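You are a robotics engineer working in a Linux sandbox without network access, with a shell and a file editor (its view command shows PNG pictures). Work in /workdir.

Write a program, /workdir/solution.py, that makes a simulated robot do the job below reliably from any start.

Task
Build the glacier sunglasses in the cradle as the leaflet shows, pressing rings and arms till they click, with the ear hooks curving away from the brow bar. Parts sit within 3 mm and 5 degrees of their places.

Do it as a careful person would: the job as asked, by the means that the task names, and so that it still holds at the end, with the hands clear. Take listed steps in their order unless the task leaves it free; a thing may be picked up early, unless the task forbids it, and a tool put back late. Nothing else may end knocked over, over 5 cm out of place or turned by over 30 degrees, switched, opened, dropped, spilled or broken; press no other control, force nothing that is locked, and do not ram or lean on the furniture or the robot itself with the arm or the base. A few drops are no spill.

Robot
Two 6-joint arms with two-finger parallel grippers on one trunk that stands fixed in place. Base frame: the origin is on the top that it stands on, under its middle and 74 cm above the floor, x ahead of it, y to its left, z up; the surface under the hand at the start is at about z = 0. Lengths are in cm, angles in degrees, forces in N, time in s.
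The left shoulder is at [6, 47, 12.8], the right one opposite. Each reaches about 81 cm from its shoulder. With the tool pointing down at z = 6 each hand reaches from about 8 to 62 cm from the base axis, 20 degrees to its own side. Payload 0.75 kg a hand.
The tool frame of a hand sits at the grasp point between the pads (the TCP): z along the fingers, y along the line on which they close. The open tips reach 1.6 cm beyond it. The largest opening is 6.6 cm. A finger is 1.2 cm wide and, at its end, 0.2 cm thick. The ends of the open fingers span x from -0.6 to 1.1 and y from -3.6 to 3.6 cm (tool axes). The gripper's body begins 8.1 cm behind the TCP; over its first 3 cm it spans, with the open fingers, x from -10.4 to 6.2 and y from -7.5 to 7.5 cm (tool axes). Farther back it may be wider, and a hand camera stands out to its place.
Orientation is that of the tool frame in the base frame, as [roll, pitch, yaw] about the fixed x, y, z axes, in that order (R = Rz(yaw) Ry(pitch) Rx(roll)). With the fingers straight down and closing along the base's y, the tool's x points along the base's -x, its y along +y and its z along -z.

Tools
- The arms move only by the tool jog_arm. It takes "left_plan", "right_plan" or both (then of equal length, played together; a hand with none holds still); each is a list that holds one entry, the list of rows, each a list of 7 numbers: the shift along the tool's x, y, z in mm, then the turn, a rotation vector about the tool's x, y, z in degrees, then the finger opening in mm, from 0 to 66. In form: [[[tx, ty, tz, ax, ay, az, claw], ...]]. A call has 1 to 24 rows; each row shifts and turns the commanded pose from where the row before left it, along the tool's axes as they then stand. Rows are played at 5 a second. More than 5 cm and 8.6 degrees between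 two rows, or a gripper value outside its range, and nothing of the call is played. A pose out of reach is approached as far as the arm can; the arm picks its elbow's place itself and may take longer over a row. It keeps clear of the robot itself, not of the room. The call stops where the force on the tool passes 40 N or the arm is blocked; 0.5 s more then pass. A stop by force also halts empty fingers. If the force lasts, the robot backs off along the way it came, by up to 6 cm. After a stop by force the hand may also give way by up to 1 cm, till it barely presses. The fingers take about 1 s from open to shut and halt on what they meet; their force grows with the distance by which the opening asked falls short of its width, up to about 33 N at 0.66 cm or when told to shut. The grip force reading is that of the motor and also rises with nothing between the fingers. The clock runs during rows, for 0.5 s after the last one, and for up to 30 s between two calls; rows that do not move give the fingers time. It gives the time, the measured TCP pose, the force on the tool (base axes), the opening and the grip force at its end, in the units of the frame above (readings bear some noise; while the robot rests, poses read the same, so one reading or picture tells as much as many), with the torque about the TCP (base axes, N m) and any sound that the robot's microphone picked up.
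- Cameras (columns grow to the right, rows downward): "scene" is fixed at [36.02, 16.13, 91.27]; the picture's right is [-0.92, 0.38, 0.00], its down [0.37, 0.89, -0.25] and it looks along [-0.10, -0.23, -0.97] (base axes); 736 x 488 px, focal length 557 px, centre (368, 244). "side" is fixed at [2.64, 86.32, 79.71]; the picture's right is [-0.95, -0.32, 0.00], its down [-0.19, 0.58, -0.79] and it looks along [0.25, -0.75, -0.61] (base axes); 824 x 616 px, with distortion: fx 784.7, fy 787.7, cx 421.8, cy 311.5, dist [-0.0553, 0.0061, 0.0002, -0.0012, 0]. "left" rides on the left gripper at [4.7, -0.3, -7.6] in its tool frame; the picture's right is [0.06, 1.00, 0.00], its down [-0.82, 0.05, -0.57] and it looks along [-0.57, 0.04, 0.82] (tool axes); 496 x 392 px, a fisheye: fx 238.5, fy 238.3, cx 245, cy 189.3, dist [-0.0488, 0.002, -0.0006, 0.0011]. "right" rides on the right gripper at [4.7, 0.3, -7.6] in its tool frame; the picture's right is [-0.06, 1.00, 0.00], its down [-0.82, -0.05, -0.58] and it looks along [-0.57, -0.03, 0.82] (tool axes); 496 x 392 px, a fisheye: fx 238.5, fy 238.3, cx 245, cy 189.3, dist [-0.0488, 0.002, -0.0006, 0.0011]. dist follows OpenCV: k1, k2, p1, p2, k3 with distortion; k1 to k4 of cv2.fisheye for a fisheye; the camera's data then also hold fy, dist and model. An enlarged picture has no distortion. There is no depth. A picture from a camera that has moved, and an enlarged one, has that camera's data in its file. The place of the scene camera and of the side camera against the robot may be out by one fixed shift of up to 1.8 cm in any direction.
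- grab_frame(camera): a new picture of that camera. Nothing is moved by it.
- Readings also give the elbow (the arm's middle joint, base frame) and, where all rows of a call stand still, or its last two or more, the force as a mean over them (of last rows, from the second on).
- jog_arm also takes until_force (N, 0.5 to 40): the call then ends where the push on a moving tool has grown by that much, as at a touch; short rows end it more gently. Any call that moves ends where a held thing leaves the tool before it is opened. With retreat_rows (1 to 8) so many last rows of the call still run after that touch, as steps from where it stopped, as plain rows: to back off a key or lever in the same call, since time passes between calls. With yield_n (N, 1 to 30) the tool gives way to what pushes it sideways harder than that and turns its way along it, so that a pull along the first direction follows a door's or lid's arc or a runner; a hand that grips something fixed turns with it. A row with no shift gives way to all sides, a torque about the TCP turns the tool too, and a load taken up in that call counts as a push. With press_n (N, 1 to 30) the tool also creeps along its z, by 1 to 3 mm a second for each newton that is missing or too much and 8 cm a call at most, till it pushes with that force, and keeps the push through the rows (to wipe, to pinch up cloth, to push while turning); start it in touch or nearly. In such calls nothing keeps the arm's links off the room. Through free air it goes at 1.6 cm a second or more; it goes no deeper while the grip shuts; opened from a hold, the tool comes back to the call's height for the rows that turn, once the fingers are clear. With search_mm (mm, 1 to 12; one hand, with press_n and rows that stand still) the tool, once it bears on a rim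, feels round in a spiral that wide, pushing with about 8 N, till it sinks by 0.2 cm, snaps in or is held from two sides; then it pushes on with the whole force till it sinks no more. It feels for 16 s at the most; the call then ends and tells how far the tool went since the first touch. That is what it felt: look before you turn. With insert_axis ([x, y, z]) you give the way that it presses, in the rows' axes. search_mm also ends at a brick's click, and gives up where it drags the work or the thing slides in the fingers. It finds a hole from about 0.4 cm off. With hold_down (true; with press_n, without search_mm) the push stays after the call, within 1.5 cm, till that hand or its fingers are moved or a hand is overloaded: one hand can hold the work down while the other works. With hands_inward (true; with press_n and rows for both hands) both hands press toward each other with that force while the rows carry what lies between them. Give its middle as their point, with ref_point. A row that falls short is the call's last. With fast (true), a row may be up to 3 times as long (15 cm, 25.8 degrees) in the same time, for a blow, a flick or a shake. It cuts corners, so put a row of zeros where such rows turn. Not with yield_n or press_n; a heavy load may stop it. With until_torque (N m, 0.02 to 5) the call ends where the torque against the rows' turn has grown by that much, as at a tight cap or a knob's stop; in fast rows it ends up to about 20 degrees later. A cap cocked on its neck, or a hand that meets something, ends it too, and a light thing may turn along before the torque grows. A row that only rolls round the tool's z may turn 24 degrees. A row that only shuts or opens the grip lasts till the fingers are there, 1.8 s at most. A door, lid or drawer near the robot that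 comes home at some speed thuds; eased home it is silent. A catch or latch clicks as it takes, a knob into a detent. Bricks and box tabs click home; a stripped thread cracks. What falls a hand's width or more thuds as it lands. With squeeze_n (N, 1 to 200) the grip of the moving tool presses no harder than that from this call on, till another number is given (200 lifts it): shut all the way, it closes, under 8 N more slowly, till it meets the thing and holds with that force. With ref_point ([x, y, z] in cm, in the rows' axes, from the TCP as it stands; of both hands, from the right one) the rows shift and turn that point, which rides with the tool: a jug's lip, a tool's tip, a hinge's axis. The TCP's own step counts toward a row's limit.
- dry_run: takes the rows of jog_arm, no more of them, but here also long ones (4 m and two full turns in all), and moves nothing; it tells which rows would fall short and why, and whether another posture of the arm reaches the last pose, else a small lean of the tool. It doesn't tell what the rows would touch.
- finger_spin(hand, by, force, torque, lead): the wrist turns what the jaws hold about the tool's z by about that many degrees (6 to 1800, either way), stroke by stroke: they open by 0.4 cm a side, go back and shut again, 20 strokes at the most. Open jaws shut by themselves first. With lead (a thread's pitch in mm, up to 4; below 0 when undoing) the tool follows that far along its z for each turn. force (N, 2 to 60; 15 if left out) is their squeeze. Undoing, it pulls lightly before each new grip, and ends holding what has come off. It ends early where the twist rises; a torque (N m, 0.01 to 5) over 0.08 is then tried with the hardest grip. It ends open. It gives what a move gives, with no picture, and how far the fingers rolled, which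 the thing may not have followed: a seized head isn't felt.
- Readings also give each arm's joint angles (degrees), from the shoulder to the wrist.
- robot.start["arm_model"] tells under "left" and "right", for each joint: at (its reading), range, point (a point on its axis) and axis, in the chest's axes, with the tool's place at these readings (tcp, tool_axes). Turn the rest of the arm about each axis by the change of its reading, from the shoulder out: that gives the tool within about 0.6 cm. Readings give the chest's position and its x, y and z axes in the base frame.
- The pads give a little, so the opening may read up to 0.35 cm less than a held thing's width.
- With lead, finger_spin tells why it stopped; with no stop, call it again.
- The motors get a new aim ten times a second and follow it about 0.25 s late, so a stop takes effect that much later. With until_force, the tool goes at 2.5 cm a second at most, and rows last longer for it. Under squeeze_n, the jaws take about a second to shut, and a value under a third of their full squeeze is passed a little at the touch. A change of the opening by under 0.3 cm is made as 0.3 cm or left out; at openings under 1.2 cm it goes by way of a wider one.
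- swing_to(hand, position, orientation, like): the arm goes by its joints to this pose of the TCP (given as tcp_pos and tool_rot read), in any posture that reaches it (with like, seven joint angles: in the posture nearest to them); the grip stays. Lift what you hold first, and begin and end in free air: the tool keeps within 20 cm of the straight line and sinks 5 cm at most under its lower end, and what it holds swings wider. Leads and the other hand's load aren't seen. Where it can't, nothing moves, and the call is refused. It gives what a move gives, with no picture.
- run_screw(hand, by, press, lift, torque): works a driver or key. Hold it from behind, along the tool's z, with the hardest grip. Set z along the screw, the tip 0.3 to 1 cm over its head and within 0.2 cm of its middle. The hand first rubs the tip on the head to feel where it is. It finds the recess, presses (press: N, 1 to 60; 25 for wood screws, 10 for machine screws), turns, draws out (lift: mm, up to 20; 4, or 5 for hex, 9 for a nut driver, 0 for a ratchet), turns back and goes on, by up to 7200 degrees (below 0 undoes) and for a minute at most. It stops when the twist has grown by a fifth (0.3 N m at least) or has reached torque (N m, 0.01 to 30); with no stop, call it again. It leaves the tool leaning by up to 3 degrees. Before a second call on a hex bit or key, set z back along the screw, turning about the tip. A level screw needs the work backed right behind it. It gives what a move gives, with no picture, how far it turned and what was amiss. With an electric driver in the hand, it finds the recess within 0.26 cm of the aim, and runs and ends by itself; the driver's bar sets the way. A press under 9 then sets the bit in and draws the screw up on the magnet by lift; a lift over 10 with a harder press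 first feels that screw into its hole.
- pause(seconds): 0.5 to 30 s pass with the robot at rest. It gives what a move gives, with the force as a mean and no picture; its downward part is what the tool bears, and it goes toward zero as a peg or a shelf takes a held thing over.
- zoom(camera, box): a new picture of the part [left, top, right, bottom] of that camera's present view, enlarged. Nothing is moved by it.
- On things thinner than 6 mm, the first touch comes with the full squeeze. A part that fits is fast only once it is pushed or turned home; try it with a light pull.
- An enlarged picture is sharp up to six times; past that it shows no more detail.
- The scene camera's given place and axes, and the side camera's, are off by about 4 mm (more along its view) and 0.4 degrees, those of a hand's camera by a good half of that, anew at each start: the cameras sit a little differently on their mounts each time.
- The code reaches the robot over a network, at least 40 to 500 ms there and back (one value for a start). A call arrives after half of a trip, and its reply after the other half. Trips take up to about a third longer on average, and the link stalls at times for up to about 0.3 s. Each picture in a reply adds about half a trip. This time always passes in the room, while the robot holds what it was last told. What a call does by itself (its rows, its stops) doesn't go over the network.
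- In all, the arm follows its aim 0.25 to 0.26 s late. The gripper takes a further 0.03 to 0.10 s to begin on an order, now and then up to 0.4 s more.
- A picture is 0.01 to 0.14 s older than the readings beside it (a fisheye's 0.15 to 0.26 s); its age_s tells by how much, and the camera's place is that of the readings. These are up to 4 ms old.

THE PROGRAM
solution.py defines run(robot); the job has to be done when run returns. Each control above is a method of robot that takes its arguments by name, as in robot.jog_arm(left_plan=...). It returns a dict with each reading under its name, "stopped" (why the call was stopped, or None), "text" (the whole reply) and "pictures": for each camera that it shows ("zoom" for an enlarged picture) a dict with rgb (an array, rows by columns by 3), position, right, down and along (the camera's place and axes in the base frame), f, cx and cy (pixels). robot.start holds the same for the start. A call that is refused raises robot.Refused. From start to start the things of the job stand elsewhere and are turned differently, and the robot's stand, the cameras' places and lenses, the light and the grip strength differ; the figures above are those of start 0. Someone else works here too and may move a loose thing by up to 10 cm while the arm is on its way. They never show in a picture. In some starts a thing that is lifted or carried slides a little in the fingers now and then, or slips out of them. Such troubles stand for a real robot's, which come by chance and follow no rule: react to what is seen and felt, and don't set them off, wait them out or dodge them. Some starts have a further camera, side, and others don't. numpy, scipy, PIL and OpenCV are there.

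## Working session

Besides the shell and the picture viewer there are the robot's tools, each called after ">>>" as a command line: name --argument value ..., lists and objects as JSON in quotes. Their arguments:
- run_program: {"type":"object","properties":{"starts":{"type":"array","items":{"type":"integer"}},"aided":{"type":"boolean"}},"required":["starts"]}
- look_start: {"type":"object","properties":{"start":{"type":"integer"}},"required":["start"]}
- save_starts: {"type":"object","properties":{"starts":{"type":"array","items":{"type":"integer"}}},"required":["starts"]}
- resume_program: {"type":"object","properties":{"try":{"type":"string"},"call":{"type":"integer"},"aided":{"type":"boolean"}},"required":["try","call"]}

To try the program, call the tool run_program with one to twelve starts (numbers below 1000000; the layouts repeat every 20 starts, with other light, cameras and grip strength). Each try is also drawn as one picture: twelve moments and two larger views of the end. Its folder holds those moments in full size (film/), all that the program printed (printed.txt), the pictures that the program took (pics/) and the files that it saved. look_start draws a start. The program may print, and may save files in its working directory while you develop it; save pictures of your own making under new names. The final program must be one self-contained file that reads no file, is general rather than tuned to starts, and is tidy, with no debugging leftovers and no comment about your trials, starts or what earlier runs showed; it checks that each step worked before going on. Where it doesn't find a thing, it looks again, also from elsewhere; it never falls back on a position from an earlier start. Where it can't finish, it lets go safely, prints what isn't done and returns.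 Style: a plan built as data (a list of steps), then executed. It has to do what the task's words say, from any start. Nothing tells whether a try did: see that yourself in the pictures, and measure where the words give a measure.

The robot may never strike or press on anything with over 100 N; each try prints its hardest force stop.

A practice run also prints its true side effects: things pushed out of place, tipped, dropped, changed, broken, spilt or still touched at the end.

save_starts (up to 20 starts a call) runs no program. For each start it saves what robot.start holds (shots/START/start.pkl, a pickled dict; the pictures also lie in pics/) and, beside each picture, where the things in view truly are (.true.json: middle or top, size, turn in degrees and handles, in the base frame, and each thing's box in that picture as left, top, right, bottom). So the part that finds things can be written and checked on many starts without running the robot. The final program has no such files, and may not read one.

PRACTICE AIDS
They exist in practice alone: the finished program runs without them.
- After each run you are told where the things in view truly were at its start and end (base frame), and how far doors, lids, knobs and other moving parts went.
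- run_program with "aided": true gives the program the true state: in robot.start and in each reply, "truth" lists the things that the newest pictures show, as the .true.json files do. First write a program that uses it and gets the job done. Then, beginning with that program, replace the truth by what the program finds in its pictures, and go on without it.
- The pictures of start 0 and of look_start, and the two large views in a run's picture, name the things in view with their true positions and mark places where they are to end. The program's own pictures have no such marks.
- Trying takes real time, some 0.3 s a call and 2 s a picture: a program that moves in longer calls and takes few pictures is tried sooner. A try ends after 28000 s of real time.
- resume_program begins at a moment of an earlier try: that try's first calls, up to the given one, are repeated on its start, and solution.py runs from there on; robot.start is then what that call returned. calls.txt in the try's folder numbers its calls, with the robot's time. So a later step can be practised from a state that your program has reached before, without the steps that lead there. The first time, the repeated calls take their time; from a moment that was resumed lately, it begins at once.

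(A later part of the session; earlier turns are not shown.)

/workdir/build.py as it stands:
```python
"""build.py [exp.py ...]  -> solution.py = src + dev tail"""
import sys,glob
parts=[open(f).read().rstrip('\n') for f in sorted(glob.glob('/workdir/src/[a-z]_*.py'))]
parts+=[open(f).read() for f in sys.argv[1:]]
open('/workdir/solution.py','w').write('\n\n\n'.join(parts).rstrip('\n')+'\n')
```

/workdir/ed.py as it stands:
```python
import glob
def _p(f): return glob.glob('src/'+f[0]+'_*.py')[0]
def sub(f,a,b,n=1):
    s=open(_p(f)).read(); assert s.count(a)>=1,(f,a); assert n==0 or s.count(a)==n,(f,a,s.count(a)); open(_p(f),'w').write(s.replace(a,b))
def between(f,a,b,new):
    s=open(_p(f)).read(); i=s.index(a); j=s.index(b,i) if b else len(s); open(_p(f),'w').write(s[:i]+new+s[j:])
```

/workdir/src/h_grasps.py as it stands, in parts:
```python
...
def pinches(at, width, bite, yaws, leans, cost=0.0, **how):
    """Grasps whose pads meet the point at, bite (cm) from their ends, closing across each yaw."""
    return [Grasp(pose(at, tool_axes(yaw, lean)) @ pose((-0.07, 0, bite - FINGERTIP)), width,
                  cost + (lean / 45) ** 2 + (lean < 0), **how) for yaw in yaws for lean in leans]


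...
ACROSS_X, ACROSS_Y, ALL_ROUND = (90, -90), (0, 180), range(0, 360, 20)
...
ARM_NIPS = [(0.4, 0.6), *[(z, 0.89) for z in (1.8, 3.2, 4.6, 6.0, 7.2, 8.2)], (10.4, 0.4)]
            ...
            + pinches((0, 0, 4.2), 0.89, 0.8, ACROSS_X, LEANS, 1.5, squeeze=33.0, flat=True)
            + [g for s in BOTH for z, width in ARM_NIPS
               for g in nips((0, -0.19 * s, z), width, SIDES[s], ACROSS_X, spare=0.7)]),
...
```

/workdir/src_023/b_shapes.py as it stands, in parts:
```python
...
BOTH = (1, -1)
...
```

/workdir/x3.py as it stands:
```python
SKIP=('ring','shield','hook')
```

```bash
cd /workdir && echo "SKIP=('arm','shield','hook')" > x3.py && timeout 550 python replay.py 023_start61 200 294 x3.py | tail -5; grep -v "advance\|look@" /tmp/replay/dev.txt | cut -c1-220 | tail -8
```

```text
 =behold@246 lens [-0.81 9.32 0.15 | -0.6 -2.4 -56.3] TRUE -4.0 9.5 6.7 yaw -56 tilt 2 ERR -0.1 0.0 0.1
 =grip@250 [-0.03 -0.02 0.20 | -0.1 0.0 -0.1] F3 w4.40 c0
 =behold@261 frame [0.01 -0.02 -0.04 | -1.8 -0.5 0.0] TRUE -3.4 0.4 7.0 yaw 0 tilt 1 ERR -0.0 0.0 0.1
 =behold@271 frame [0.01 -0.02 -0.05 | -1.8 -0.9 0.3] TRUE -3.4 0.6 7.2 yaw 0 tilt 1 ERR -0.0 0.0 0.0
 =behold@284 frame [0.02 -0.02 -0.04 | -1.6 -0.2 1.2] TRUE -3.5 0.8 7.1 yaw -1 tilt 1 ERR -0.0 -0.0 0.1
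 =behold@293 frame [0.01 -0.02 -0.05 | -1.2 0.4 0.3] TRUE -3.2 0.0 6.9 yaw 0 tilt 2 ERR -0.1 0.0 0.1
 =pull_out@293 
 =first_leg@293 lens 0.0 left w4.4/3 goal
```

```bash
cd /workdir && python - <<'EOF'
from ed import *
sub('h',"""            + [g for s in BOTH for z, width in ARM_NIPS""","""            + [g for z in (1.8, 6.6) for g in pinches((0, 0, z), 0.39, 0.5, ACROSS_Y, (75, 95, 115), flat=True)]
            + [g for s in BOTH for z, width in ARM_NIPS""")
EOF
python an43.py; python build.py && python undefined.py; grep -n "def tool_axes" -A8 src/a_geometry.py
```

```text
023_start64/state_530.pkl left arm 12.3 left w0.4/75 z1.8 meet nipw0.4/54 z10.6 10s
023_start65/state_685.pkl right arm 13.2 right nipw0.9/90 z6.1 halt [-12.00 -11.75 0.20 | 0.0 127.3 127.3] 9s
023_start71/state_604.pkl right arm 10.3 right nipw0.4/90 z10.3 meet w0.4/52 z4.0 8s
023_start67/state_784.pkl right hook NONE 0s
018_start23/state_836.pkl left shield 4.3 left w0.9/28 z2.2 goal 0s
018_start23/state_836.pkl left shield 12.8 left nipw1.4/90 z0.6 meet w0.9/0 z2.1 3s
018_start27/state_769.pkl left shield 8.2 right nipw1.4/90 z0.6 meet w0.9/15 z2.1 3s
018_start27/state_769.pkl left shield 1.1 left w0.9/0 z2.1 goal 0s
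018_start31/state_855.pkl left shield 7.8 right nipw1.4/90 z0.6 meet w0.9/15 z2.1 4s
018_start31/state_855.pkl left shield 4.6 right w0.9/0 z2.1 halt [-12.00 -6.00 0.00 | 0.0 0.0 180.0] 4s
018_start33/state_792.pkl left shield 8.0 right nipw1.4/90 z0.6 meet w0.9/15 z2.1 3s
018_start33/state_792.pkl left shield 4.9 right w0.9/0 z2.1 halt [-12.00 -6.00 0.00 | 0.0 0.0 180.0] 4s
018_start38/state_984.pkl left shield 1.1 right w0.9/28 z2.2 goal 0s
018_start38/state_984.pkl left shield 9.4 right nipw1.4/102 z0.7 meet w0.9/28 z2.2 4s
018_start39/state_855.pkl left shield 0.6 left w0.9/15 z2.1 goal 0s
018_start39/state_855.pkl left shield 12.2 left nipw1.4/102 z0.7 meet w0.9/52 z2.2 4s
021_start53/state_1110.pkl left shield 7.8 right nipw1.4/90 z0.6 meet w0.9/28 z2.2 3s
021_start53/state_1110.pkl left shield 4.8 right w0.9/0 z2.1 halt [-12.00 -6.00 0.00 | 0.0 0.0 180.0] 4s
unused ['ARM_NIPS', 'HOOK_NIPS', 'run']
long []
113:def tool_axes(yaw, tilt=0.0):
114-    """Fingers down, then leaning by tilt toward the compass direction yaw."""
115-    return turn(Z, yaw) @ turn(Y, -tilt) @ np.diag([-1.0, 1.0, -1.0])
116-
117-
118-# ---------------------------------------------------------------------------
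119-# Shapes: unions of convex pieces
120-# ---------------------------------------------------------------------------
121-
```

```bash
cd /workdir && echo "TMAX=7000" > cfg.py && python build.py tail_dev.py tail_log.py cfg.py && cp -r src src_024 && python -c "import ast;ast.parse(open('solution.py').read())"; df -h /workdir | tail -1
```

```text
/dev/vda        252G   15G   67G  18% /
```

>>> run_program --starts '[100,101,102,103,104,105,106,107,108,109,110,111]' --aided false

```text
start 100: the program ran to its end; ended at 2251 s after 1161 calls; force stops 0; side effects: none; picture: runs/024_start100/film.png
truly, at the start (base frame, cm): glacier frame middle [41.5, 16.2, 2.1], turned -90.0 degrees; dark lens middle [31.0, 21.2, 1.9], turned -90.0 degrees; side shield middle [40.8, -8.0, 2.1], turned -126.0 degrees; ear hook middle [41.1, -20.3, 3.7], turned -90.0 degrees; dark lens middle [31.0, 12.2, 1.9], turned -90.0 degrees; side shield middle [38.8, -12.8, 2.1], turned 121.0 degrees; ear hook middle [41.1, -24.8, 3.7], turned -90.0 degrees; lens ring middle [31.0, -13.8, 1.9], turned -90.0 degrees; temple arm middle [42.7, 2.8, 6.4], turned -90.0 degrees; lens ring middle [31.0, -22.8, 1.9], turned -90.0 degrees; temple arm middle [42.7, -3.2, 6.4], turned -90.0 degrees; frame cradle middle [33.0, -0.3, 1.9], turned -90.0 degrees; small parts board middle [35.5, -0.3, 1.7], turned -90.0 degrees; glacier sunglasses leaflet middle [59.2, 1.2, 13.3], turned -93.0 degrees
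truly, at the end (base frame, cm): glacier frame middle [32.6, -0.6, 3.2], turned -91.0 degrees; dark lens middle [32.6, -4.2, 2.9], turned -101.0 degrees; side shield middle [33.3, -7.6, 5.3], turned -91.0 degrees; ear hook middle [32.4, -7.6, 14.8], turned -91.0 degrees; dark lens middle [32.7, 3.0, 2.9], turned -94.0 degrees; side shield middle [33.5, 6.4, 5.3], turned 91.0 degrees; ear hook middle [32.5, 6.5, 14.8], turned -89.0 degrees; lens ring middle [32.7, 3.0, 3.3], turned -98.0 degrees; temple arm middle [33.5, 6.5, 8.8], turned -89.0 degrees; lens ring middle [32.6, -4.2, 3.3], turned -96.0 degrees; temple arm middle [33.3, -7.6, 8.8], turned -91.0 degrees; frame cradle middle [32.7, -0.6, 1.9], turned -91.0 degrees; orange cloth middle [35.7, -57.7, 2.0], its own corners [[30.0, -52.7, 0.1], [26.6, -59.2, 0.8], [45.3, -60.8, 0.1], [40.5, -48.5, 0.1]], 23% lying open; purple t-shirt middle [38.2, 58.3, 4.8], its own corners (two of the hem, then the upper outer ends) [[37.4, 67.7, 0.8], [40.1, 57.3, 0.6], [25.3, 66.4, 1.6], [44.2, 65.3, 0.5]], the middle of its top edge [35.0, 47.3, 0.9], 12% lying open; small parts board middle [35.1, -0.7, 1.7], turned -91.0 degrees; laundry tray middle [36.0, 57.5, 2.5], turned -180.0 degrees
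left lens: the lens is not in its place
The sunglasses are built.

start 101: the program ran to its end; ended at 2656 s after 1458 calls; force stops 0; side effects: none; picture: runs/024_start101/film.png
truly, at the start (base frame, cm): glacier frame middle [39.2, 21.7, 2.2], turned -34.0 degrees; dark lens middle [31.0, 26.2, 1.9], turned -90.0 degrees; side shield middle [41.9, 3.8, 2.1], turned 92.0 degrees; ear hook middle [41.1, -15.3, 3.7], turned -90.0 degrees; dark lens middle [31.0, 17.2, 1.9], turned -90.0 degrees; side shield middle [41.5, -10.3, 2.1], turned -90.0 degrees; ear hook middle [41.1, -19.8, 3.7], turned -90.0 degrees; lens ring middle [31.0, -8.8, 1.9], turned -90.0 degrees; temple arm middle [42.7, 7.8, 6.4], turned -90.0 degrees; lens ring middle [31.0, -17.8, 1.9], turned -90.0 degrees; temple arm middle [42.7, 1.8, 6.4], turned -90.0 degrees; frame cradle middle [33.0, 4.7, 1.9], turned -90.0 degrees; small parts board middle [35.5, 4.7, 1.7], turned -90.0 degrees; glacier sunglasses leaflet middle [59.6, 9.5, 13.3], turned -91.0 degrees; purple t-shirt middle [38.3, 63.3, 4.8], its own corners (two of the hem, then the upper outer ends) [[37.4, 72.7, 0.8], [40.1, 62.3, 0.6], [25.3, 71.4, 1.6], [44.2, 70.2, 0.5]], the middle of its top edge [35.0, 52.3, 0.9], 12% lying open
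truly, at the end (base frame, cm): glacier frame middle [32.8, 4.6, 3.2], turned -89.0 degrees; dark lens middle [32.7, 8.2, 2.9], turned -149.0 degrees; side shield middle [33.5, 11.7, 5.3], turned 91.0 degrees; ear hook middle [32.8, -2.4, 14.8], turned -89.0 degrees; dark lens middle [32.9, 1.0, 2.9], turned -96.0 degrees; side shield middle [33.8, -2.4, 5.3], turned -88.0 degrees; ear hook middle [32.5, 11.7, 14.8], turned -88.0 degrees; lens ring middle [32.7, 8.2, 3.3], turned -88.0 degrees; temple arm middle [33.5, 11.7, 8.8], turned -88.0 degrees; lens ring middle [32.9, 1.0, 3.3], turned -89.0 degrees; temple arm middle [33.8, -2.4, 8.8], turned -89.0 degrees; purple t-shirt middle [38.3, 63.3, 4.8], its own corners (two of the hem, then the upper outer ends) [[37.4, 72.7, 0.8], [40.1, 62.3, 0.6], [25.3, 71.4, 1.6], [44.2, 70.2, 0.5]], the middle of its top edge [35.0, 52.3, 0.9], 12% lying open; frame cradle middle [32.8, 4.6, 1.9], turned -90.0 degrees; orange cloth middle [35.6, -52.7, 2.0], its own corners [[30.0, -47.7, 0.1], [26.5, -54.2, 0.8], [45.3, -55.9, 0.1], [40.4, -43.5, 0.1]], 23% lying open; laundry tray middle [36.0, 62.5, 2.5], turned 180.0 degrees; small parts board middle [35.3, 4.7, 1.7], turned -90.0 degrees
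right lens: the lens is not in its place
right ring: the ring does not go straight down
The sunglasses are built.

start 102: the program ran to its end; ended at 3445 s after 1703 calls; force stops 0; side effects: none; picture: runs/024_start102/film.png
truly, at the start (base frame, cm): glacier frame middle [38.9, 17.2, 2.1], turned -29.0 degrees; dark lens middle [31.0, 21.2, 2.0], turned -90.0 degrees; side shield middle [39.9, -10.0, 2.1], turned 12.0 degrees; ear hook middle [41.1, -20.3, 3.7], turned -90.0 degrees; dark lens middle [31.0, 12.2, 1.9], turned -90.0 degrees; side shield middle [41.5, -15.3, 2.1], turned -90.0 degrees; ear hook middle [41.1, -24.8, 3.7], turned -90.0 degrees; lens ring middle [31.0, -13.8, 1.9], turned -90.0 degrees; temple arm middle [42.7, 2.8, 6.4], turned -90.0 degrees; lens ring middle [31.0, -22.8, 1.9], turned -90.0 degrees; temple arm middle [42.7, -3.2, 6.4], turned -90.0 degrees; frame cradle middle [33.0, -0.3, 1.9], turned -90.0 degrees; small parts board middle [35.5, -0.3, 1.7], turned -90.0 degrees; glacier sunglasses leaflet middle [59.0, -2.2, 13.3], turned -90.0 degrees
truly, at the end (base frame, cm): glacier frame middle [32.4, -0.6, 3.2], turned -90.0 degrees; dark lens middle [32.4, 3.0, 2.9], turned -141.0 degrees; side shield middle [33.3, -7.6, 5.3], turned 89.0 degrees; ear hook middle [32.3, -7.7, 14.8], turned -90.0 degrees; dark lens middle [32.4, -4.2, 2.9], turned -100.0 degrees; side shield middle [33.2, 6.4, 5.3], turned -89.0 degrees; ear hook middle [32.2, 6.5, 14.8], turned -89.0 degrees; lens ring middle [32.4, 3.0, 3.3], turned -95.0 degrees; temple arm middle [33.2, 6.4, 8.8], turned -89.0 degrees; lens ring middle [32.4, -4.2, 3.3], turned -89.0 degrees; temple arm middle [33.2, -7.7,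 8.8], turned -90.0 degrees; frame cradle middle [32.3, -0.7, 1.9], turned -91.0 degrees; orange cloth middle [35.7, -57.7, 2.0], its own corners [[30.0, -52.7, 0.1], [26.6, -59.2, 0.8], [45.3, -60.8, 0.1], [40.5, -48.5, 0.1]], 23% lying open; purple t-shirt middle [38.2, 58.3, 4.8], its own corners (two of the hem, then the upper outer ends) [[37.4, 67.7, 0.8], [40.1, 57.3, 0.6], [25.3, 66.4, 1.6], [44.2, 65.3, 0.5]], the middle of its top edge [35.0, 47.3, 0.9], 12% lying open; small parts board middle [34.8, -0.7, 1.7], turned -91.0 degrees; laundry tray middle [36.0, 57.5, 2.5], turned -180.0 degrees
left lens: the frame slipped out of the right hand
left lens: the lens is not in its place
The sunglasses are built.

start 103: the program ran to its end; ended at 1957 s after 1171 calls; force stops 0; side effects: none; picture: runs/024_start103/film.png
truly, at the start (base frame, cm): glacier frame middle [38.8, 26.2, 2.0], turned 91.0 degrees; dark lens middle [31.0, 26.2, 1.9], turned -90.0 degrees; side shield middle [47.6, 11.3, 0.5], turned -39.0 degrees; ear hook middle [41.1, -15.3, 3.7], turned -90.0 degrees; dark lens middle [31.0, 17.2, 1.9], turned -90.0 degrees; side shield middle [44.7, -2.8, 2.1], turned -26.0 degrees; ear hook middle [41.1, -19.8, 3.7], turned -90.0 degrees; lens ring middle [31.0, -8.8, 1.9], turned -90.0 degrees; temple arm middle [42.7, 7.8, 6.4], turned -90.0 degrees; lens ring middle [31.0, -17.8, 1.9], turned -90.0 degrees; temple arm middle [42.7, 1.8, 6.4], turned -90.0 degrees; frame cradle middle [33.0, 4.7, 1.9], turned -90.0 degrees; small parts board middle [35.5, 4.7, 1.7], turned -90.0 degrees; glacier sunglasses leaflet middle [59.4, 7.7, 13.3], turned -91.0 degrees
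truly, at the end (base frame, cm): glacier frame middle [32.7, 4.6, 3.2], turned -88.0 degrees; dark lens middle [32.8, 1.0, 2.9], turned -89.0 degrees; side shield middle [33.7, -2.5, 5.3], turned 91.0 degrees; ear hook middle [32.7, -2.5, 14.8], turned -89.0 degrees; dark lens middle [32.6, 8.2, 2.9], turned -89.0 degrees; side shield middle [33.3, 11.7, 5.3], turned -88.0 degrees; ear hook middle [32.4, 11.7, 14.8], turned -88.0 degrees; lens ring middle [32.6, 8.2, 3.3], turned -88.0 degrees; temple arm middle [33.3, 11.7, 8.8], turned -88.0 degrees; lens ring middle [32.8, 1.0, 3.3], turned -89.0 degrees; temple arm middle [33.7, -2.4, 8.8], turned -89.0 degrees; frame cradle middle [32.8, 4.7, 1.9], turned -90.0 degrees; orange cloth middle [35.7, -52.7, 2.0], its own corners [[30.0, -47.7, 0.1], [26.6, -54.2, 0.8], [45.3, -55.8, 0.1], [40.5, -43.5, 0.1]], 23% lying open; purple t-shirt middle [38.2, 63.3, 4.8], its own corners (two of the hem, then the upper outer ends) [[37.4, 72.7, 0.8], [40.1, 62.3, 0.6], [25.3, 71.4, 1.6], [44.2, 70.3, 0.5]], the middle of its top edge [35.0, 52.3, 0.9], 12% lying open; small parts board middle [35.2, 4.7, 1.7], turned -90.0 degrees; laundry tray middle [36.0, 62.5, 2.5], turned -180.0 degrees
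left lens: the lens is not in its place
right lens: the lens is not in its place
The sunglasses are built.

start 104: the program ran to its end; ended at 2481 s after 1291 calls; force stops 0; side effects: none; picture: runs/024_start104/film.png
truly, at the start (base frame, cm): glacier frame middle [41.3, 23.1, 2.1], turned -105.0 degrees; dark lens middle [31.0, 26.2, 1.9], turned -90.0 degrees; side shield middle [46.6, -3.7, 1.5], turned -11.0 degrees; ear hook middle [41.1, -15.3, 3.7], turned -90.0 degrees; dark lens middle [31.0, 17.2, 1.9], turned -90.0 degrees; side shield middle [40.3, -9.0, 2.1], turned 71.0 degrees; ear hook middle [41.1, -19.8, 3.7], turned -90.0 degrees; lens ring middle [31.0, -8.8, 1.9], turned -90.0 degrees; temple arm middle [42.7, 7.8, 6.4], turned -90.0 degrees; lens ring middle [31.0, -17.8, 1.9], turned -90.0 degrees; temple arm middle [42.7, 1.8, 6.4], turned -90.0 degrees; frame cradle middle [33.0, 4.7, 1.9], turned -90.0 degrees; small parts board middle [35.5, 4.7, 1.7], turned -90.0 degrees; glacier sunglasses leaflet middle [59.8, 1.8, 13.3], turned -87.0 degrees
truly, at the end (base frame, cm): glacier frame middle [32.5, 4.7, 3.2], turned -89.0 degrees; dark lens middle [32.6, 1.2, 2.9], turned -89.0 degrees; side shield middle [33.2, 11.8, 5.3], turned -89.0 degrees; ear hook middle [32.4, -2.3, 14.8], turned -90.0 degrees; dark lens middle [32.4, 8.3, 2.9], turned -96.0 degrees; side shield middle [33.4, -2.3, 5.3], turned 90.0 degrees; ear hook middle [32.2, 11.8, 14.8], turned -89.0 degrees; lens ring middle [32.5, 8.3, 3.3], turned -76.0 degrees; temple arm middle [33.2, 11.8, 8.8], turned -89.0 degrees; lens ring middle [32.6, 1.1, 3.3], turned -90.0 degrees; temple arm middle [33.4, -2.3, 8.8], turned -92.0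 degrees; frame cradle middle [32.5, 4.8, 1.9], turned -90.0 degrees; purple t-shirt middle [38.3, 63.3, 4.8], its own corners (two of the hem, then the upper outer ends) [[37.4, 72.7, 0.8], [40.1, 62.3, 0.6], [25.3, 71.4, 1.6], [44.2, 70.2, 0.5]], the middle of its top edge [35.0, 52.3, 0.9], 12% lying open; orange cloth middle [35.6, -52.7, 2.0], its own corners [[30.0, -47.7, 0.1], [26.5, -54.2, 0.8], [45.3, -55.9, 0.1], [40.4, -43.5, 0.1]], 23% lying open; small parts board middle [35.0, 4.7, 1.7], turned -90.0 degrees; laundry tray middle [36.0, 62.5, 2.5], turned 180.0 degrees
left ring: the frame is not where it was
The sunglasses are built.

start 105: the program ran to its end; ended at 2401 s after 1234 calls; force stops 0; side effects: none; picture: runs/024_start105/film.png
truly, at the start (base frame, cm): glacier frame middle [41.5, 16.2, 2.1], turned -90.0 degrees; dark lens middle [31.0, 21.2, 1.9], turned -90.0 degrees; side shield middle [43.8, -14.3, 2.1], turned -174.0 degrees; ear hook middle [41.1, -20.3, 3.7], turned -90.0 degrees; dark lens middle [31.0, 12.2, 1.9], turned -90.0 degrees; side shield middle [45.4, -6.7, 2.1], turned -126.0 degrees; ear hook middle [41.1, -24.8, 3.7], turned -90.0 degrees; lens ring middle [31.0, -13.8, 1.9], turned -90.0 degrees; temple arm middle [42.7, 2.8, 6.4], turned -90.0 degrees; lens ring middle [31.0, -22.8, 1.9], turned -90.0 degrees; temple arm middle [42.7, -3.2, 6.4], turned -90.0 degrees; frame cradle middle [33.0, -0.3, 1.9], turned -90.0 degrees; small parts board middle [35.5, -0.3, 1.7], turned -90.0 degrees; glacier sunglasses leaflet middle [59.1, -0.8, 13.3], turned -91.0 degrees
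truly, at the end (base frame, cm): glacier frame middle [32.8, -0.4, 3.2], turned -90.0 degrees; dark lens middle [32.8, -4.0, 2.9], turned -90.0 degrees; side shield middle [33.6, -7.5, 5.3], turned -90.0 degrees; ear hook middle [32.6, -7.5, 14.8], turned -90.0 degrees; dark lens middle [32.8, 3.1, 2.9], turned -89.0 degrees; side shield middle [33.6, 6.6, 5.3], turned -90.0 degrees; ear hook middle [32.6, 6.6, 14.8], turned -89.0 degrees; lens ring middle [32.8, 3.2, 3.3], turned -90.0 degrees; temple arm middle [33.6, 6.6, 8.8], turned -89.0 degrees; lens ring middle [32.8, -4.0, 3.3], turned -91.0 degrees; temple arm middle [33.6, -7.5, 8.8], turned -90.0 degrees; frame cradle middle [32.8, -0.4, 1.9], turned -90.0 degrees; orange cloth middle [35.7, -57.7, 2.0], its own corners [[30.0, -52.7, 0.1], [26.6, -59.2, 0.8], [45.3, -60.8, 0.1], [40.5, -48.5, 0.1]], 23% lying open; purple t-shirt middle [38.2, 58.3, 4.8], its own corners (two of the hem, then the upper outer ends) [[37.4, 67.7, 0.8], [40.1, 57.3, 0.6], [25.3, 66.4, 1.6], [44.2, 65.3, 0.5]], the middle of its top edge [35.0, 47.3, 0.9], 12% lying open; small parts board middle [35.2, -0.5, 1.7], turned -90.0 degrees; laundry tray middle [36.0, 57.5, 2.5], turned -180.0 degrees
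left lens: the lens is not in its place
The sunglasses are built.

start 106: the program ran to its end; ended at 2174 s after 1191 calls; force stops 0; side effects: none; picture: runs/024_start106/film.png
truly, at the start (base frame, cm): glacier frame middle [40.5, 16.5, 1.9], turned 68.0 degrees; dark lens middle [31.0, 16.2, 1.9], turned -90.0 degrees; side shield middle [40.7, -13.8, 2.1], turned 150.0 degrees; ear hook middle [41.1, -25.3, 3.7], turned -90.0 degrees; dark lens middle [31.0, 7.2, 1.9], turned -90.0 degrees; side shield middle [45.4, -20.7, 2.1], turned 41.0 degrees; ear hook middle [41.1, -29.8, 3.7], turned -90.0 degrees; lens ring middle [31.0, -18.8, 1.9], turned -90.0 degrees; temple arm middle [42.7, -2.2, 6.4], turned -90.0 degrees; lens ring middle [31.0, -27.8, 1.9], turned -90.0 degrees; temple arm middle [42.7, -8.2, 6.4], turned -90.0 degrees; frame cradle middle [33.0, -5.3, 1.9], turned -90.0 degrees; small parts board middle [35.5, -5.3, 1.7], turned -90.0 degrees; glacier sunglasses leaflet middle [59.3, -4.9, 13.3], turned -91.0 degrees
truly, at the end (base frame, cm): glacier frame middle [32.5, -5.5, 3.2], turned -92.0 degrees; dark lens middle [32.4, -9.1, 2.9], turned -101.0 degrees; side shield middle [33.1, -12.5, 5.3], turned 88.0 degrees; ear hook middle [32.6, 1.6, 14.8], turned -92.0 degrees; dark lens middle [32.6, -1.9, 2.9], turned -92.0 degrees; side shield middle [33.6, 1.6, 5.3], turned 89.0 degrees; ear hook middle [32.1, -12.5, 14.8], turned -93.0 degrees; lens ring middle [32.7, -1.9, 3.3], turned -94.0 degrees; temple arm middle [33.0, -12.5, 8.8], turned -93.0 degrees; lens ring middle [32.4, -9.1, 3.3], turned -93.0 degrees; temple arm middle [33.6, 1.5, 8.8], turned -92.0 degrees; frame cradle middle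 [32.6, -5.5, 1.9], turned -91.0 degrees; orange cloth middle [35.6, -62.7, 2.0], its own corners [[30.0, -57.7, 0.1], [26.5, -64.2, 0.8], [45.3, -65.9, 0.1], [40.4, -53.5, 0.1]], 23% lying open; purple t-shirt middle [38.3, 53.3, 4.8], its own corners (two of the hem, then the upper outer ends) [[37.4, 62.7, 0.8], [40.1, 52.3, 0.6], [25.3, 61.4, 1.6], [44.2, 60.2, 0.5]], the middle of its top edge [35.0, 42.3, 0.9], 12% lying open; small parts board middle [35.0, -5.6, 1.7], turned -91.0 degrees; laundry tray middle [36.0, 52.5, 2.5], turned 180.0 degrees
left lens: the lens is not in its place
right shield: the shield is not in its place
The sunglasses are built.

start 107: the program ran to its end; ended at 4780 s after 2702 calls; force stops 0; side effects: none; picture: runs/024_start107/film.png
truly, at the start (base frame, cm): glacier frame middle [38.5, 18.7, 2.1], turned -56.0 degrees; dark lens middle [31.0, 21.2, 1.9], turned -90.0 degrees; side shield middle [47.5, -12.5, 0.6], turned 60.0 degrees; ear hook middle [41.1, -20.3, 3.7], turned -90.0 degrees; dark lens middle [31.0, 12.2, 1.9], turned -90.0 degrees; side shield middle [43.6, 5.5, 2.1], turned -105.0 degrees; ear hook middle [41.1, -24.8, 3.7], turned -90.0 degrees; lens ring middle [31.0, -13.8, 1.9], turned -90.0 degrees; temple arm middle [42.7, 2.8, 6.4], turned -90.0 degrees; lens ring middle [31.0, -22.8, 1.9], turned -90.0 degrees; temple arm middle [42.7, -3.2, 6.4], turned -90.0 degrees; frame cradle middle [33.0, -0.3, 1.9], turned -90.0 degrees; small parts board middle [35.5, -0.3, 1.7], turned -90.0 degrees; glacier sunglasses leaflet middle [59.5, -0.9, 13.3], turned -92.0 degrees; orange cloth middle [35.7, -57.7, 2.0], its own corners [[30.0, -52.7, 0.1], [26.6, -59.2, 0.8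], [45.3, -60.8, 0.1], [40.5, -48.5, 0.1]], 23% lying open
truly, at the end (base frame, cm): glacier frame middle [32.7, -0.2, 3.2], turned -90.0 degrees; dark lens middle [32.7, 3.4, 2.9], turned -104.0 degrees; side shield middle [47.5, -12.5, 0.5], turned 61.0 degrees; ear hook middle [40.8, -20.4, 3.7], turned -90.0 degrees; dark lens middle [32.7, -3.8, 2.9], turned -121.0 degrees; side shield middle [43.4, 5.4, 2.1], turned -105.0 degrees; ear hook middle [40.8, -24.9, 3.7], turned -90.0 degrees; lens ring middle [32.7, 3.4, 3.3], turned -100.0 degrees; temple arm middle [42.5, 2.6, 6.4], turned -90.0 degrees; lens ring middle [32.7, -3.8, 3.3], turned -89.0 degrees; temple arm middle [42.5, -3.4, 6.4], turned -90.0 degrees; frame cradle middle [32.7, -0.2, 1.9], turned -90.0 degrees; orange cloth middle [35.7, -57.7, 2.0], its own corners [[30.0, -52.7, 0.1], [26.6, -59.2, 0.8], [45.3, -60.8, 0.1], [40.5, -48.5, 0.1]], 23% lying open; purple t-shirt middle [38.2, 58.3, 4.8], its own corners (two of the hem, then the upper outer ends) [[37.4, 67.7, 0.8], [40.1, 57.3, 0.6], [25.3, 66.4, 1.6], [44.2, 65.3, 0.5]], the middle of its top edge [35.0, 47.3, 0.9], 12% lying open; small parts board middle [35.3, -0.4, 1.7], turned -90.0 degrees; laundry tray middle [36.0, 57.5, 2.5], turned -180.0 degrees
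left lens: the lens slipped out of the left hand
right lens: the lens does not go straight down
left ring: the ring does not go straight down
right ring: a lens is not to be found
right ring: a lens is not to be found
right ring: a lens is not to be found
right ring: a lens is not to be found
right ring: a lens is not to be found
right ring: a lens is not to be found
right ring: a lens is not to be found
frame: a lens is not to be found
frame: a lens is not to be found
frame: a lens is not to be found
frame: a lens is not to be found
frame: a lens is not to be found
frame: a lens is not to be found
frame: a lens is not to be found
frame: a lens is not to be found
frame: a lens is not to be found
frame: a lens is not to be found
Not done: right lens, left arm, right arm, left shield, right shield, left hook, right hook.

start 108: the program ran to its end; ended at 1916 s after 1095 calls; force stops 0; side effects: none; picture: runs/024_start108/film.png
truly, at the start (base frame, cm): glacier frame middle [40.5, 20.7, 2.0], turned -105.0 degrees; dark lens middle [31.0, 21.2, 1.9], turned -90.0 degrees; side shield middle [45.4, -3.2, 2.1], turned 172.0 degrees; ear hook middle [41.1, -20.3, 3.7], turned -90.0 degrees; dark lens middle [31.0, 12.2, 1.9], turned -90.0 degrees; side shield middle [42.2, -12.6, 2.1], turned -109.0 degrees; ear hook middle [41.1, -24.8, 3.7], turned -90.0 degrees; lens ring middle [31.0, -13.8, 1.9], turned -90.0 degrees; temple arm middle [42.7, 2.8, 6.4], turned -90.0 degrees; lens ring middle [31.0, -22.8, 1.9], turned -90.0 degrees; temple arm middle [42.7, -3.2, 6.4], turned -90.0 degrees; frame cradle middle [33.0, -0.3, 1.9], turned -90.0 degrees; small parts board middle [35.5, -0.3, 1.7], turned -90.0 degrees; glacier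 sunglasses leaflet middle [58.9, 4.4, 13.3], turned -90.0 degrees; purple t-shirt middle [38.2, 58.3, 4.8], its own corners (two of the hem, then the upper outer ends) [[37.4, 67.7, 0.8], [40.1, 57.3, 0.6], [25.3, 66.4, 1.6], [44.2, 65.3, 0.5]], the middle of its top edge [35.0, 47.3, 0.9], 12% lying open; laundry tray middle [36.0, 57.5, 2.5], turned -180.0 degrees
truly, at the end (base frame, cm): glacier frame middle [32.7, -0.4, 3.2], turned -89.0 degrees; dark lens middle [32.8, -4.0, 2.9], turned -84.0 degrees; side shield middle [33.4, 6.7, 5.3], turned -88.0 degrees; ear hook middle [32.8, -7.4, 14.9], turned -89.0 degrees; dark lens middle [32.7, 3.2, 2.9], turned -87.0 degrees; side shield middle [33.6, -7.4, 5.3], turned -90.0 degrees; ear hook middle [32.4, 6.7, 14.8], turned -89.0 degrees; lens ring middle [32.7, 3.2, 3.3], turned -101.0 degrees; temple arm middle [33.4, 6.7, 8.8], turned -89.0 degrees; lens ring middle [32.8, -4.0, 3.3], turned -88.0 degrees; temple arm middle [33.7, -7.4, 8.8], turned -89.0 degrees; orange cloth middle [35.7, -57.7, 2.0], its own corners [[30.0, -52.7, 0.1], [26.6, -59.2, 0.8], [45.3, -60.8, 0.1], [40.5, -48.5, 0.1]], 23% lying open; frame cradle middle [32.8, -0.3, 1.9], turned -90.0 degrees; purple t-shirt middle [38.2, 58.3, 4.8], its own corners (two of the hem, then the upper outer ends) [[37.4, 67.7, 0.8], [40.1, 57.3, 0.6], [25.3, 66.4, 1.6], [44.2, 65.3, 0.5]], the middle of its top edge [35.0, 47.3, 0.9], 12% lying open; laundry tray middle [36.0, 57.5, 2.5], turned -180.0 degrees; small parts board middle [35.3, -0.4, 1.7], turned -90.0 degrees
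The sunglasses are built.

start 109: the program ran to its end; ended at 1962 s after 1118 calls; force stops 0; side effects: none; picture: runs/024_start109/film.png
truly, at the start (base frame, cm): glacier frame middle [41.5, 21.2, 2.1], turned -90.0 degrees; dark lens middle [31.0, 26.2, 1.9], turned -90.0 degrees; side shield middle [41.5, -5.3, 2.1], turned -90.0 degrees; ear hook middle [41.1, -15.3, 3.7], turned -90.0 degrees; dark lens middle [31.0, 17.2, 1.9], turned -90.0 degrees; side shield middle [41.2, -2.5, 2.1], turned 98.0 degrees; ear hook middle [41.1, -19.8, 3.7], turned -90.0 degrees; lens ring middle [31.0, -8.8, 1.9], turned -90.0 degrees; temple arm middle [42.7, 7.8, 6.4], turned -90.0 degrees; lens ring middle [31.0, -17.8, 1.9], turned -90.0 degrees; temple arm middle [42.7, 1.8, 6.4], turned -90.0 degrees; frame cradle middle [33.0, 4.7, 1.9], turned -90.0 degrees; small parts board middle [35.5, 4.7, 1.7], turned -90.0 degrees; glacier sunglasses leaflet middle [59.0, 1.2, 13.3], turned -88.0 degrees
truly, at the end (base frame, cm): glacier frame middle [32.8, 4.7, 3.2], turned -89.0 degrees; dark lens middle [32.7, 8.3, 2.9], turned -96.0 degrees; side shield middle [33.4, 11.8, 5.3], turned -89.0 degrees; ear hook middle [40.9, -15.3, 3.7], turned -90.0 degrees; dark lens middle [32.9, 1.1, 2.9], turned -92.0 degrees; side shield middle [41.0, -2.5, 2.1], turned 98.0 degrees; ear hook middle [40.9, -19.8, 3.7], turned -90.0 degrees; lens ring middle [32.7, 8.3, 3.3], turned -82.0 degrees; temple arm middle [33.4, 11.8, 8.8], turned -88.0 degrees; lens ring middle [32.9, 1.1, 3.3], turned -91.0 degrees; temple arm middle [33.8, -2.3, 8.8], turned -89.0 degrees; frame cradle middle [32.9, 4.7, 1.9], turned -90.0 degrees; orange cloth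 middle [35.6, -52.7, 2.0], its own corners [[30.0, -47.7, 0.1], [26.5, -54.2, 0.8], [45.3, -55.9, 0.1], [40.4, -43.5, 0.1]], 23% lying open; purple t-shirt middle [38.3, 63.3, 4.8], its own corners (two of the hem, then the upper outer ends) [[37.4, 72.7, 0.8], [40.1, 62.3, 0.6], [25.3, 71.4, 1.6], [44.2, 70.2, 0.5]], the middle of its top edge [35.0, 52.3, 0.9], 12% lying open; small parts board middle [35.3, 4.7, 1.7], turned -90.0 degrees; laundry tray middle [36.0, 62.5, 2.5], turned 180.0 degrees
right lens: the lens does not go straight down
right shield: no grasp brings the shield to its place
right shield: no grasp brings the shield to its place
right shield: no grasp brings the shield to its place
right shield: no grasp brings the shield to its place
right shield: no grasp brings the shield to its place
right shield: no grasp brings the shield to its place
right shield: no grasp brings the shield to its place
right shield: no grasp brings the shield to its place
right shield: no grasp brings the shield to its place
right shield: no grasp brings the shield to its place
Not done: right shield, left hook, right hook.

start 110: the program ran to its end; ended at 2304 s after 1172 calls; force stops 0; side effects: none; picture: runs/024_start110/film.png
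truly, at the start (base frame, cm): glacier frame middle [41.5, 16.2, 2.1], turned -90.0 degrees; dark lens middle [31.0, 21.2, 1.9], turned -90.0 degrees; side shield middle [39.4, -11.1, 2.1], turned 178.0 degrees; ear hook middle [41.1, -20.3, 3.7], turned -90.0 degrees; dark lens middle [31.0, 12.2, 1.9], turned -90.0 degrees; side shield middle [44.8, -16.8, 2.1], turned -12.0 degrees; ear hook middle [41.1, -24.8, 3.7], turned -90.0 degrees; lens ring middle [31.0, -13.8, 1.9], turned -90.0 degrees; temple arm middle [42.7, 2.8, 6.4], turned -90.0 degrees; lens ring middle [31.0, -22.8, 1.9], turned -90.0 degrees; temple arm middle [42.7, -3.2, 6.4], turned -90.0 degrees; frame cradle middle [33.0, -0.3, 1.9], turned -90.0 degrees; small parts board middle [35.5, -0.3, 1.7], turned -90.0 degrees; glacier sunglasses leaflet middle [59.0, 4.5, 13.3], turned -89.0 degrees
truly, at the end (base frame, cm): glacier frame middle [32.7, -0.3, 3.2], turned -91.0 degrees; dark lens middle [32.7, -3.9, 2.9], turned -100.0 degrees; side shield middle [33.4, -7.3, 5.3], turned 88.0 degrees; ear hook middle [32.4, -7.3, 14.8], turned -91.0 degrees; dark lens middle [32.8, 3.3, 2.9], turned -91.0 degrees; side shield middle [33.7, 6.8, 5.3], turned -89.0 degrees; ear hook middle [32.7, 6.8, 14.8], turned -91.0 degrees; lens ring middle [32.8, 3.3, 3.3], turned -91.0 degrees; temple arm middle [33.7, 6.8, 8.8], turned -91.0 degrees; lens ring middle [32.6, -3.9, 3.3], turned -95.0 degrees; temple arm middle [33.4, -7.3, 8.8], turned -91.0 degrees; frame cradle middle [32.8, -0.3, 1.9], turned -91.0 degrees; orange cloth middle [35.6, -57.7, 2.0], its own corners [[30.0, -52.7, 0.1], [26.5, -59.2, 0.8], [45.3, -60.9, 0.1], [40.4, -48.5, 0.1]], 23% lying open; purple t-shirt middle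 [38.3, 58.3, 4.8], its own corners (two of the hem, then the upper outer ends) [[37.4, 67.7, 0.8], [40.1, 57.3, 0.6], [25.3, 66.4, 1.6], [44.2, 65.2, 0.5]], the middle of its top edge [35.0, 47.3, 0.9], 12% lying open; small parts board middle [35.2, -0.4, 1.7], turned -91.0 degrees; laundry tray middle [36.0, 57.5, 2.5], turned 180.0 degrees
left lens: the lens is not in its place
The sunglasses are built.

start 111: the program ran to its end; ended at 2231 s after 1337 calls; force stops 0; side effects: none; picture: runs/024_start111/film.png
truly, at the start (base frame, cm): glacier frame middle [42.4, 21.7, 1.9], turned -95.0 degrees; dark lens middle [31.0, 21.2, 1.9], turned -90.0 degrees; side shield middle [41.5, -10.3, 2.1], turned -90.0 degrees; ear hook middle [41.1, -20.3, 3.7], turned -90.0 degrees; dark lens middle [31.0, 12.2, 1.9], turned -90.0 degrees; side shield middle [48.1, -9.4, 0.5], turned -107.0 degrees; ear hook middle [41.1, -24.8, 3.7], turned -90.0 degrees; lens ring middle [31.0, -13.8, 1.9], turned -90.0 degrees; temple arm middle [42.7, 2.8, 6.4], turned -90.0 degrees; lens ring middle [31.0, -22.8, 1.9], turned -90.0 degrees; temple arm middle [42.7, -3.2, 6.4], turned -90.0 degrees; frame cradle middle [33.0, -0.3, 1.9], turned -90.0 degrees; small parts board middle [35.5, -0.3, 1.7], turned -90.0 degrees; glacier sunglasses leaflet middle [59.4, -1.8, 13.3], turned -89.0 degrees
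truly, at the end (base frame, cm): glacier frame middle [32.6, -0.5, 3.2], turned -90.0 degrees; dark lens middle [32.5, 3.2, 2.9], turned -89.0 degrees; side shield middle [33.3, 6.6, 5.3], turned -90.0 degrees; ear hook middle [32.5, -7.5, 14.8], turned -90.0 degrees; dark lens middle [32.6, -4.0, 2.9], turned -91.0 degrees; side shield middle [33.4, -7.4, 5.3], turned 90.0 degrees; ear hook middle [32.3, 6.6, 14.8], turned -90.0 degrees; lens ring middle [32.5, 3.1, 3.3], turned -95.0 degrees; temple arm middle [33.3, 6.6, 8.8], turned -90.0 degrees; lens ring middle [32.6, -4.1, 3.3], turned -94.0 degrees; temple arm middle [33.4, -7.5, 8.8], turned -90.0 degrees; orange cloth middle [35.6, -57.7, 2.0], its own corners [[30.0, -52.7, 0.1], [26.5, -59.2, 0.8], [45.3, -60.9, 0.1], [40.4, -48.5, 0.1]], 23% lying open; frame cradle middle [32.6, -0.4, 1.9], turned -91.0 degrees; purple t-shirt middle [38.3, 58.3, 4.8], its own corners (two of the hem, then the upper outer ends) [[37.4, 67.7, 0.8], [40.1, 57.3, 0.6], [25.3, 66.4, 1.6], [44.2, 65.2, 0.5]], the middle of its top edge [35.0, 47.3, 0.9], 12% lying open; small parts board middle [35.0, -0.5, 1.7], turned -91.0 degrees; laundry tray middle [36.0, 57.5, 2.5], turned 180.0 degrees
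left lens: the lens is not in its place
right lens: the lens is not in its place
right ring: the left hand was stopped: stopped in row 24 (left hand): the arm was blocked (forearm on the robot's body); the commanded pose is now the measured one
right ring: the left hand was stopped: stopped in row 24 (left hand): the arm was blocked (forearm on the robot's body); the commanded pose is now the measured one
right ring: the left hand was stopped: stopped in row 24 (left hand): the arm was blocked (forearm on the robot's body); the commanded pose is now the measured one
The sunglasses are built.
```

```bash
cd /workdir; grep -n "####\|PRINT\|DONE" runs/024_start107/dev.txt | cut -c1-150 | head -30; n=$(grep -n "#### right ring" runs/024_start107/dev.txt | head -1 | cut -d: -f1); sed -n "$n,+70p" runs/024_start107/dev.txt | grep -v advance | cut -c1-200
```

```text
38:#### frame @112 t=179
68:DONE frame [0.03 -0.10 2.64 | 0.0 0.0 -0.2] 
69:#### left lens @181 t=299
94:PRINT 252 left lens: the lens slipped out of the left hand
103:#### left lens @272 t=486
116:DONE left lens [-0.06 3.57 0.20 | -0.0 -0.0 1.0] 
117:#### right lens @314 t=567
139:PRINT 367 right lens: the lens does not go straight down
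141:#### right lens @374 t=684
160:DONE right lens [-0.05 -3.53 0.20 | 0.0 0.0 -0.1] 
161:#### left ring @411 t=738
189:PRINT 489 left ring: the ring does not go straight down
191:#### left ring @495 t=927
218:DONE left ring [-0.01 3.60 0.40 | 0.9 -0.1 -0.5] 
219:#### right ring @582 t=1102
254:DONE right ring [0.01 -3.58 0.42 | -0.8 -0.2 1.2] 
309:PRINT 808 right ring: a lens is not to be found
352:PRINT 922 right ring: a lens is not to be found
393:PRINT 1033 right ring: a lens is not to be found
449:PRINT 1162 right ring: a lens is not to be found
491:PRINT 1274 right ring: a lens is not to be found
532:PRINT 1384 right ring: a lens is not to be found
578:PRINT 1493 right ring: a lens is not to be found
590:#### frame @1508 t=2690
622:DONE frame [-0.04 -0.02 2.64 | -0.0 -0.0 -0.1] 
664:PRINT 1706 frame: a lens is not to be found
709:PRINT 1815 frame: a lens is not to be found
753:PRINT 1926 frame: a lens is not to be found
798:PRINT 2036 frame: a lens is not to be found
839:PRINT 2146 frame: a lens is not to be found
#### right ring @582 t=1102
 =first_leg@582 ring 0.3 right w5.3/0 goal
grip@585 ring [-2.05 -22.54 1.59 | 0.4 0.1 -0.1]
  look@591 t=1120 0.3s r[0.46 0.07 -0.06 | -0.2 0.1 0.2] bo80/80 ri157/175 ho13/13 ho12/13
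 =behold@591 ring [-2.04 -22.55 1.62 | 0.8 -0.3 -0.2] 
  look@598 t=1134 0.3s r[0.06 0.01 0.01 | -0.0 -0.0 -0.0] bo74/74 ri185/198 ho11/11 ho13/13
 =behold@598 ring [-2.04 -22.55 1.62 | 0.7 -0.2 -0.2] 
 =grip@605 [-0.07 -0.05 0.09 | 0.0 -0.0 0.0] F4 w5.22 c1
  look@611 t=1156 0.4s r[0.14 0.18 -0.00 | -0.0 -0.0 -0.3] bo51/53 ri185/192 ho13/13
 =behold@611 ring [0.06 -0.00 -0.06 | -0.1 0.3 -0.5] 
  look@616 t=1162 1.8s r[0.28 0.04 -0.07 | -0.2 -0.4 0.1] bo73/73 cr176/181 le12/50 ri33/36 ri151/175 ar17/19 fr132/185
 =behold@616 ring [0.07 0.00 -0.07 | 0.1 -0.2 -0.4] 
  look@627 t=1182 3.3s l[0.02 -0.03 0.07 | -0.5 0.1 -0.6] r[0.00 0.01 0.02 | -0.0 0.0 0.0] bo160/167 cr407/436 le5/50 ri63/97 ri177/216 ar19/20 fr196/277 sh5/24 sh23/27 ar16/16
 =behold@627 ring [0.07 -0.00 -0.06 | -0.2 -0.3 -0.4] 
    refit ring [-0.00 -0.00 -0.00 | 0.0 -0.0 -0.6] 187 0.82 2.6s 
  look@634 t=1198 3.2s l[-0.01 -0.01 -0.00 | 0.0 0.0 -0.0] r[0.01 -0.00 -0.02 | -0.1 -0.0 0.0] bo155/161 cr320/347 ri52/87 ri171/276 ar15/16 fr177/248 sh4/21 sh22/24 le0/39 ar13/15
 =behold@634 ring [0.08 -0.00 -0.06 | -0.0 -0.2 0.1] 
 =line_up@634 2 [0.02 -0.01 0.44 | 0.0 0.1 0.1]
 =ease [-0.06 -3.76 3.27 | 0.1 -0.0 1.3] F4 w5.22 c1
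let_go@635 right F4 w5.22 c1
  look@648 t=1214 1.4s l[0.00 0.02 0.02 | 0.1 -0.0 0.0] r[0.06 -0.03 0.01 | -0.1 -0.1 0.0] bo173/179 cr481/510 ri71/100 ri139/222 ar17/18 ho14/15 fr181/255 sh4/22 sh22/24 ar17/19
 =behold@648 ring [-0.00 -3.57 0.48 | -1.2 -0.7 0.3] 
    refit ring [-0.00 0.00 0.00 | 0.1 -0.3 0.7] 140 0.63 2.7s 
 =gauge@648 ring [-0.00 -3.57 0.49 | -1.1 -0.9 1.0] 
  look@655 t=1230 0.7s r[0.02 0.02 0.01 | -0.1 0.0 0.1] bo52/53 cr224/234 ri41/46 ri108/165 ar17/17 fr118/169
 =behold@655 ring [-0.00 -3.56 0.50 | -1.1 -0.5 1.1] 
 =press@666 True F5 w4.48 c2 peak 19
  look@674 t=1264 0.6s r[0.01 -0.00 -0.02 | -0.0 -0.1 -0.0] bo52/54 cr242/249 ri46/49 ri109/161 ar18/21 fr121/173
 =behold@674 ring [0.01 -3.58 0.42 | -0.8 -0.2 1.2] 
DONE right ring [0.01 -3.58 0.42 | -0.8 -0.2 1.2] 
search@674 shield missed 3
examine@674 shield [ 14.57 -12.2    0.56]
  look@683 t=1283 0.3s r[0.25 -0.10 -0.13 | -0.1 -0.1 -0.2] bo43/45 cr13/25 ar16/19 ar14/20
  look@686 t=1284 0.4s r[0.02 0.01 -0.05 | 0.1 0.0 0.0] bo70/74 cr14/26 ar16/19 ar19/20
  look@690 t=1291 0.2s r[0.14 -0.01 -0.04 | 0.1 -0.5 0.2] bo28/32 ar12/12 ar17/17 ho18/18 ho15/15
  look@693 t=1293 0.3s r[0.01 0.00 0.01 | 0.0 -0.1 -0.0] bo55/60 ar11/12 ar17/17 ho18/18 ho15/15
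    refit shield [0.21 0.10 0.06 | 0.8 0.2 0.9] 93 0.82 1.0s 
 =examine@693 True [13.42 -11.30 0.59 | 76.4 50.9 43.0] 
search@693 lens missed 3
examine@693 lens [-0.02 -3.72  2.94]
  look@698 t=1305 0.3s r[0.19 0.00 -0.10 | 0.0 0.3 0.0] bo59/60 cr111/113 ri17/23 ri12/22 ar16/18 fr28/37 sh10/10
  look@701 t=1307 0.6s r[-0.00 -0.01 0.01 | -0.0 0.0 0.0] bo69/72 cr276/321 ri47/56 ri62/102 ar15/18 fr103/183 sh10/10
  look@706 t=1317 0.3s r[0.28 -0.07 -0.12 | -0.2 -0.5 -0.0] bo55/60 cr47/72 ri27/37 ri23/30 ar12/14 fr45/54 sh7/10
  look@709 t=1319 1.9s r[0.03 0.02 0.04 | -0.0 -0.0 0.0] bo55/82 cr195/253 ri51/63 ri70/129 ar22/24 fr94/180 sh7/10 sh11/18
    refit lens [-0.21 -0.03 0.81 | 11.1 1.5 171.0] 31 0.36 0.6s 
    refit lens [0.01 -0.02 0.02 | 0.6 -0.6 1.8] 36 0.40 0.8s 
    refit lens [-0.00 0.01 0.01 | 0.1 -0.2 1.8] 33 0.38 0.8s 
 =examine@709 False [-0.22 -3.74 3.68 | 12.7 2.2 175.9] 
  look@718 t=1339 0.5s l[0.14 0.12 0.02 | -0.0 0.0 -0.3] r[0.15 -0.05 -0.05 | 0.1 -0.1 -0.1] bo104/122 cr84/128 ri19/33 ri21/26 ar8/10 ho10/10 ho11/11 fr39/42 sh11/13
examine@718 lens [ 0.45 -4.34  3.05]
  look@724 t=1355 0.3s r[0.24 0.01 -0.08 | 0.0 0.1 0.0] bo58/58 cr107/109 ri15/20 ri9/12 ar16/18 fr26/37 sh9/10
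  look@727 t=1356 1.7s r[0.01 -0.01 0.01 | -0.0 -0.0 -0.0] bo67/67 cr260/307 ri46/60 ri45/83 ar16/18 fr99/163 sh10/10
  look@732 t=1368 0.8s r[0.25 -0.02 -0.15 | -0.1 -0.5 0.0] bo55/58 cr50/72 ri28/37 ri18/33 ar11/11 fr40/51 sh7/10
  look@735 t=1370 2.0s r[0.03 0.01 0.04 | -0.0 -0.0 0.0] bo69/80 cr193/243 ri50/59 ri76/139 ar20/22 fr83/175 sh7/10 sh12/17
    refit lens [-0.07 0.33 0.04 | 7.1 -0.9 2.0] 18 0.82 0.6s 
 =examine@735 False [0.38 -4.00 2.99 | 7.1 -0.9 2.0] 
  look@742 t=1384 0.5s l[0.09 -0.04 -0.04 | -0.2 0.1 -0.2] r[0.22 0.04 -0.07 | -0.0 -0.2 -0.2] bo99/103 cr47/78 ri17/29 ri9/20 ar18/21 ar18/20 ho10/11 ho11/11 fr33/48 sh13/13 sh11/11
examine@742 lens [-0.29 -5.36  4.53]
  look@748 t=1397 0.3s r[0.17 0.06 -0.11 | 0.1 0.2 -0.0] bo62/63 cr92/97 ri13/15 ri2/12 ar13/15 ar11/14 fr24/26
  look@751 t=1399 0.7s r[-0.00 -0.00 0.03 | 0.1 -0.0 0.0] bo78/79 cr255/281 ri45/47 ri45/81 ar13/14 ar12/14 fr95/144
  look@756 t=1408 0.3s r[0.21 -0.07 -0.13 | -0.2 -0.3 -0.1] bo54/57 cr47/67 ri20/27 ri14/24 ar12/12 ho9/11 fr33/45
  look@759 t=1410 1.7s r[0.04 0.03 0.05 | 0.1 -0.1 0.1] bo67/89 cr179/224 ri30/34 ri75/129 ar12/12 ho9/11 fr71/134 sh22/31
    refit lens [-0.15 1.89 -1.49 | 12.3 -4.2 150.4] 22 0.55 0.7s 
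    refit lens [-0.00 -0.01 -0.01 | -0.5 -0.0 1.6] 25 0.60 0.7s 
    refit lens [0.00 -0.02 0.01 | -0.4 0.2 1.9] 23 0.61 0.7s 
```

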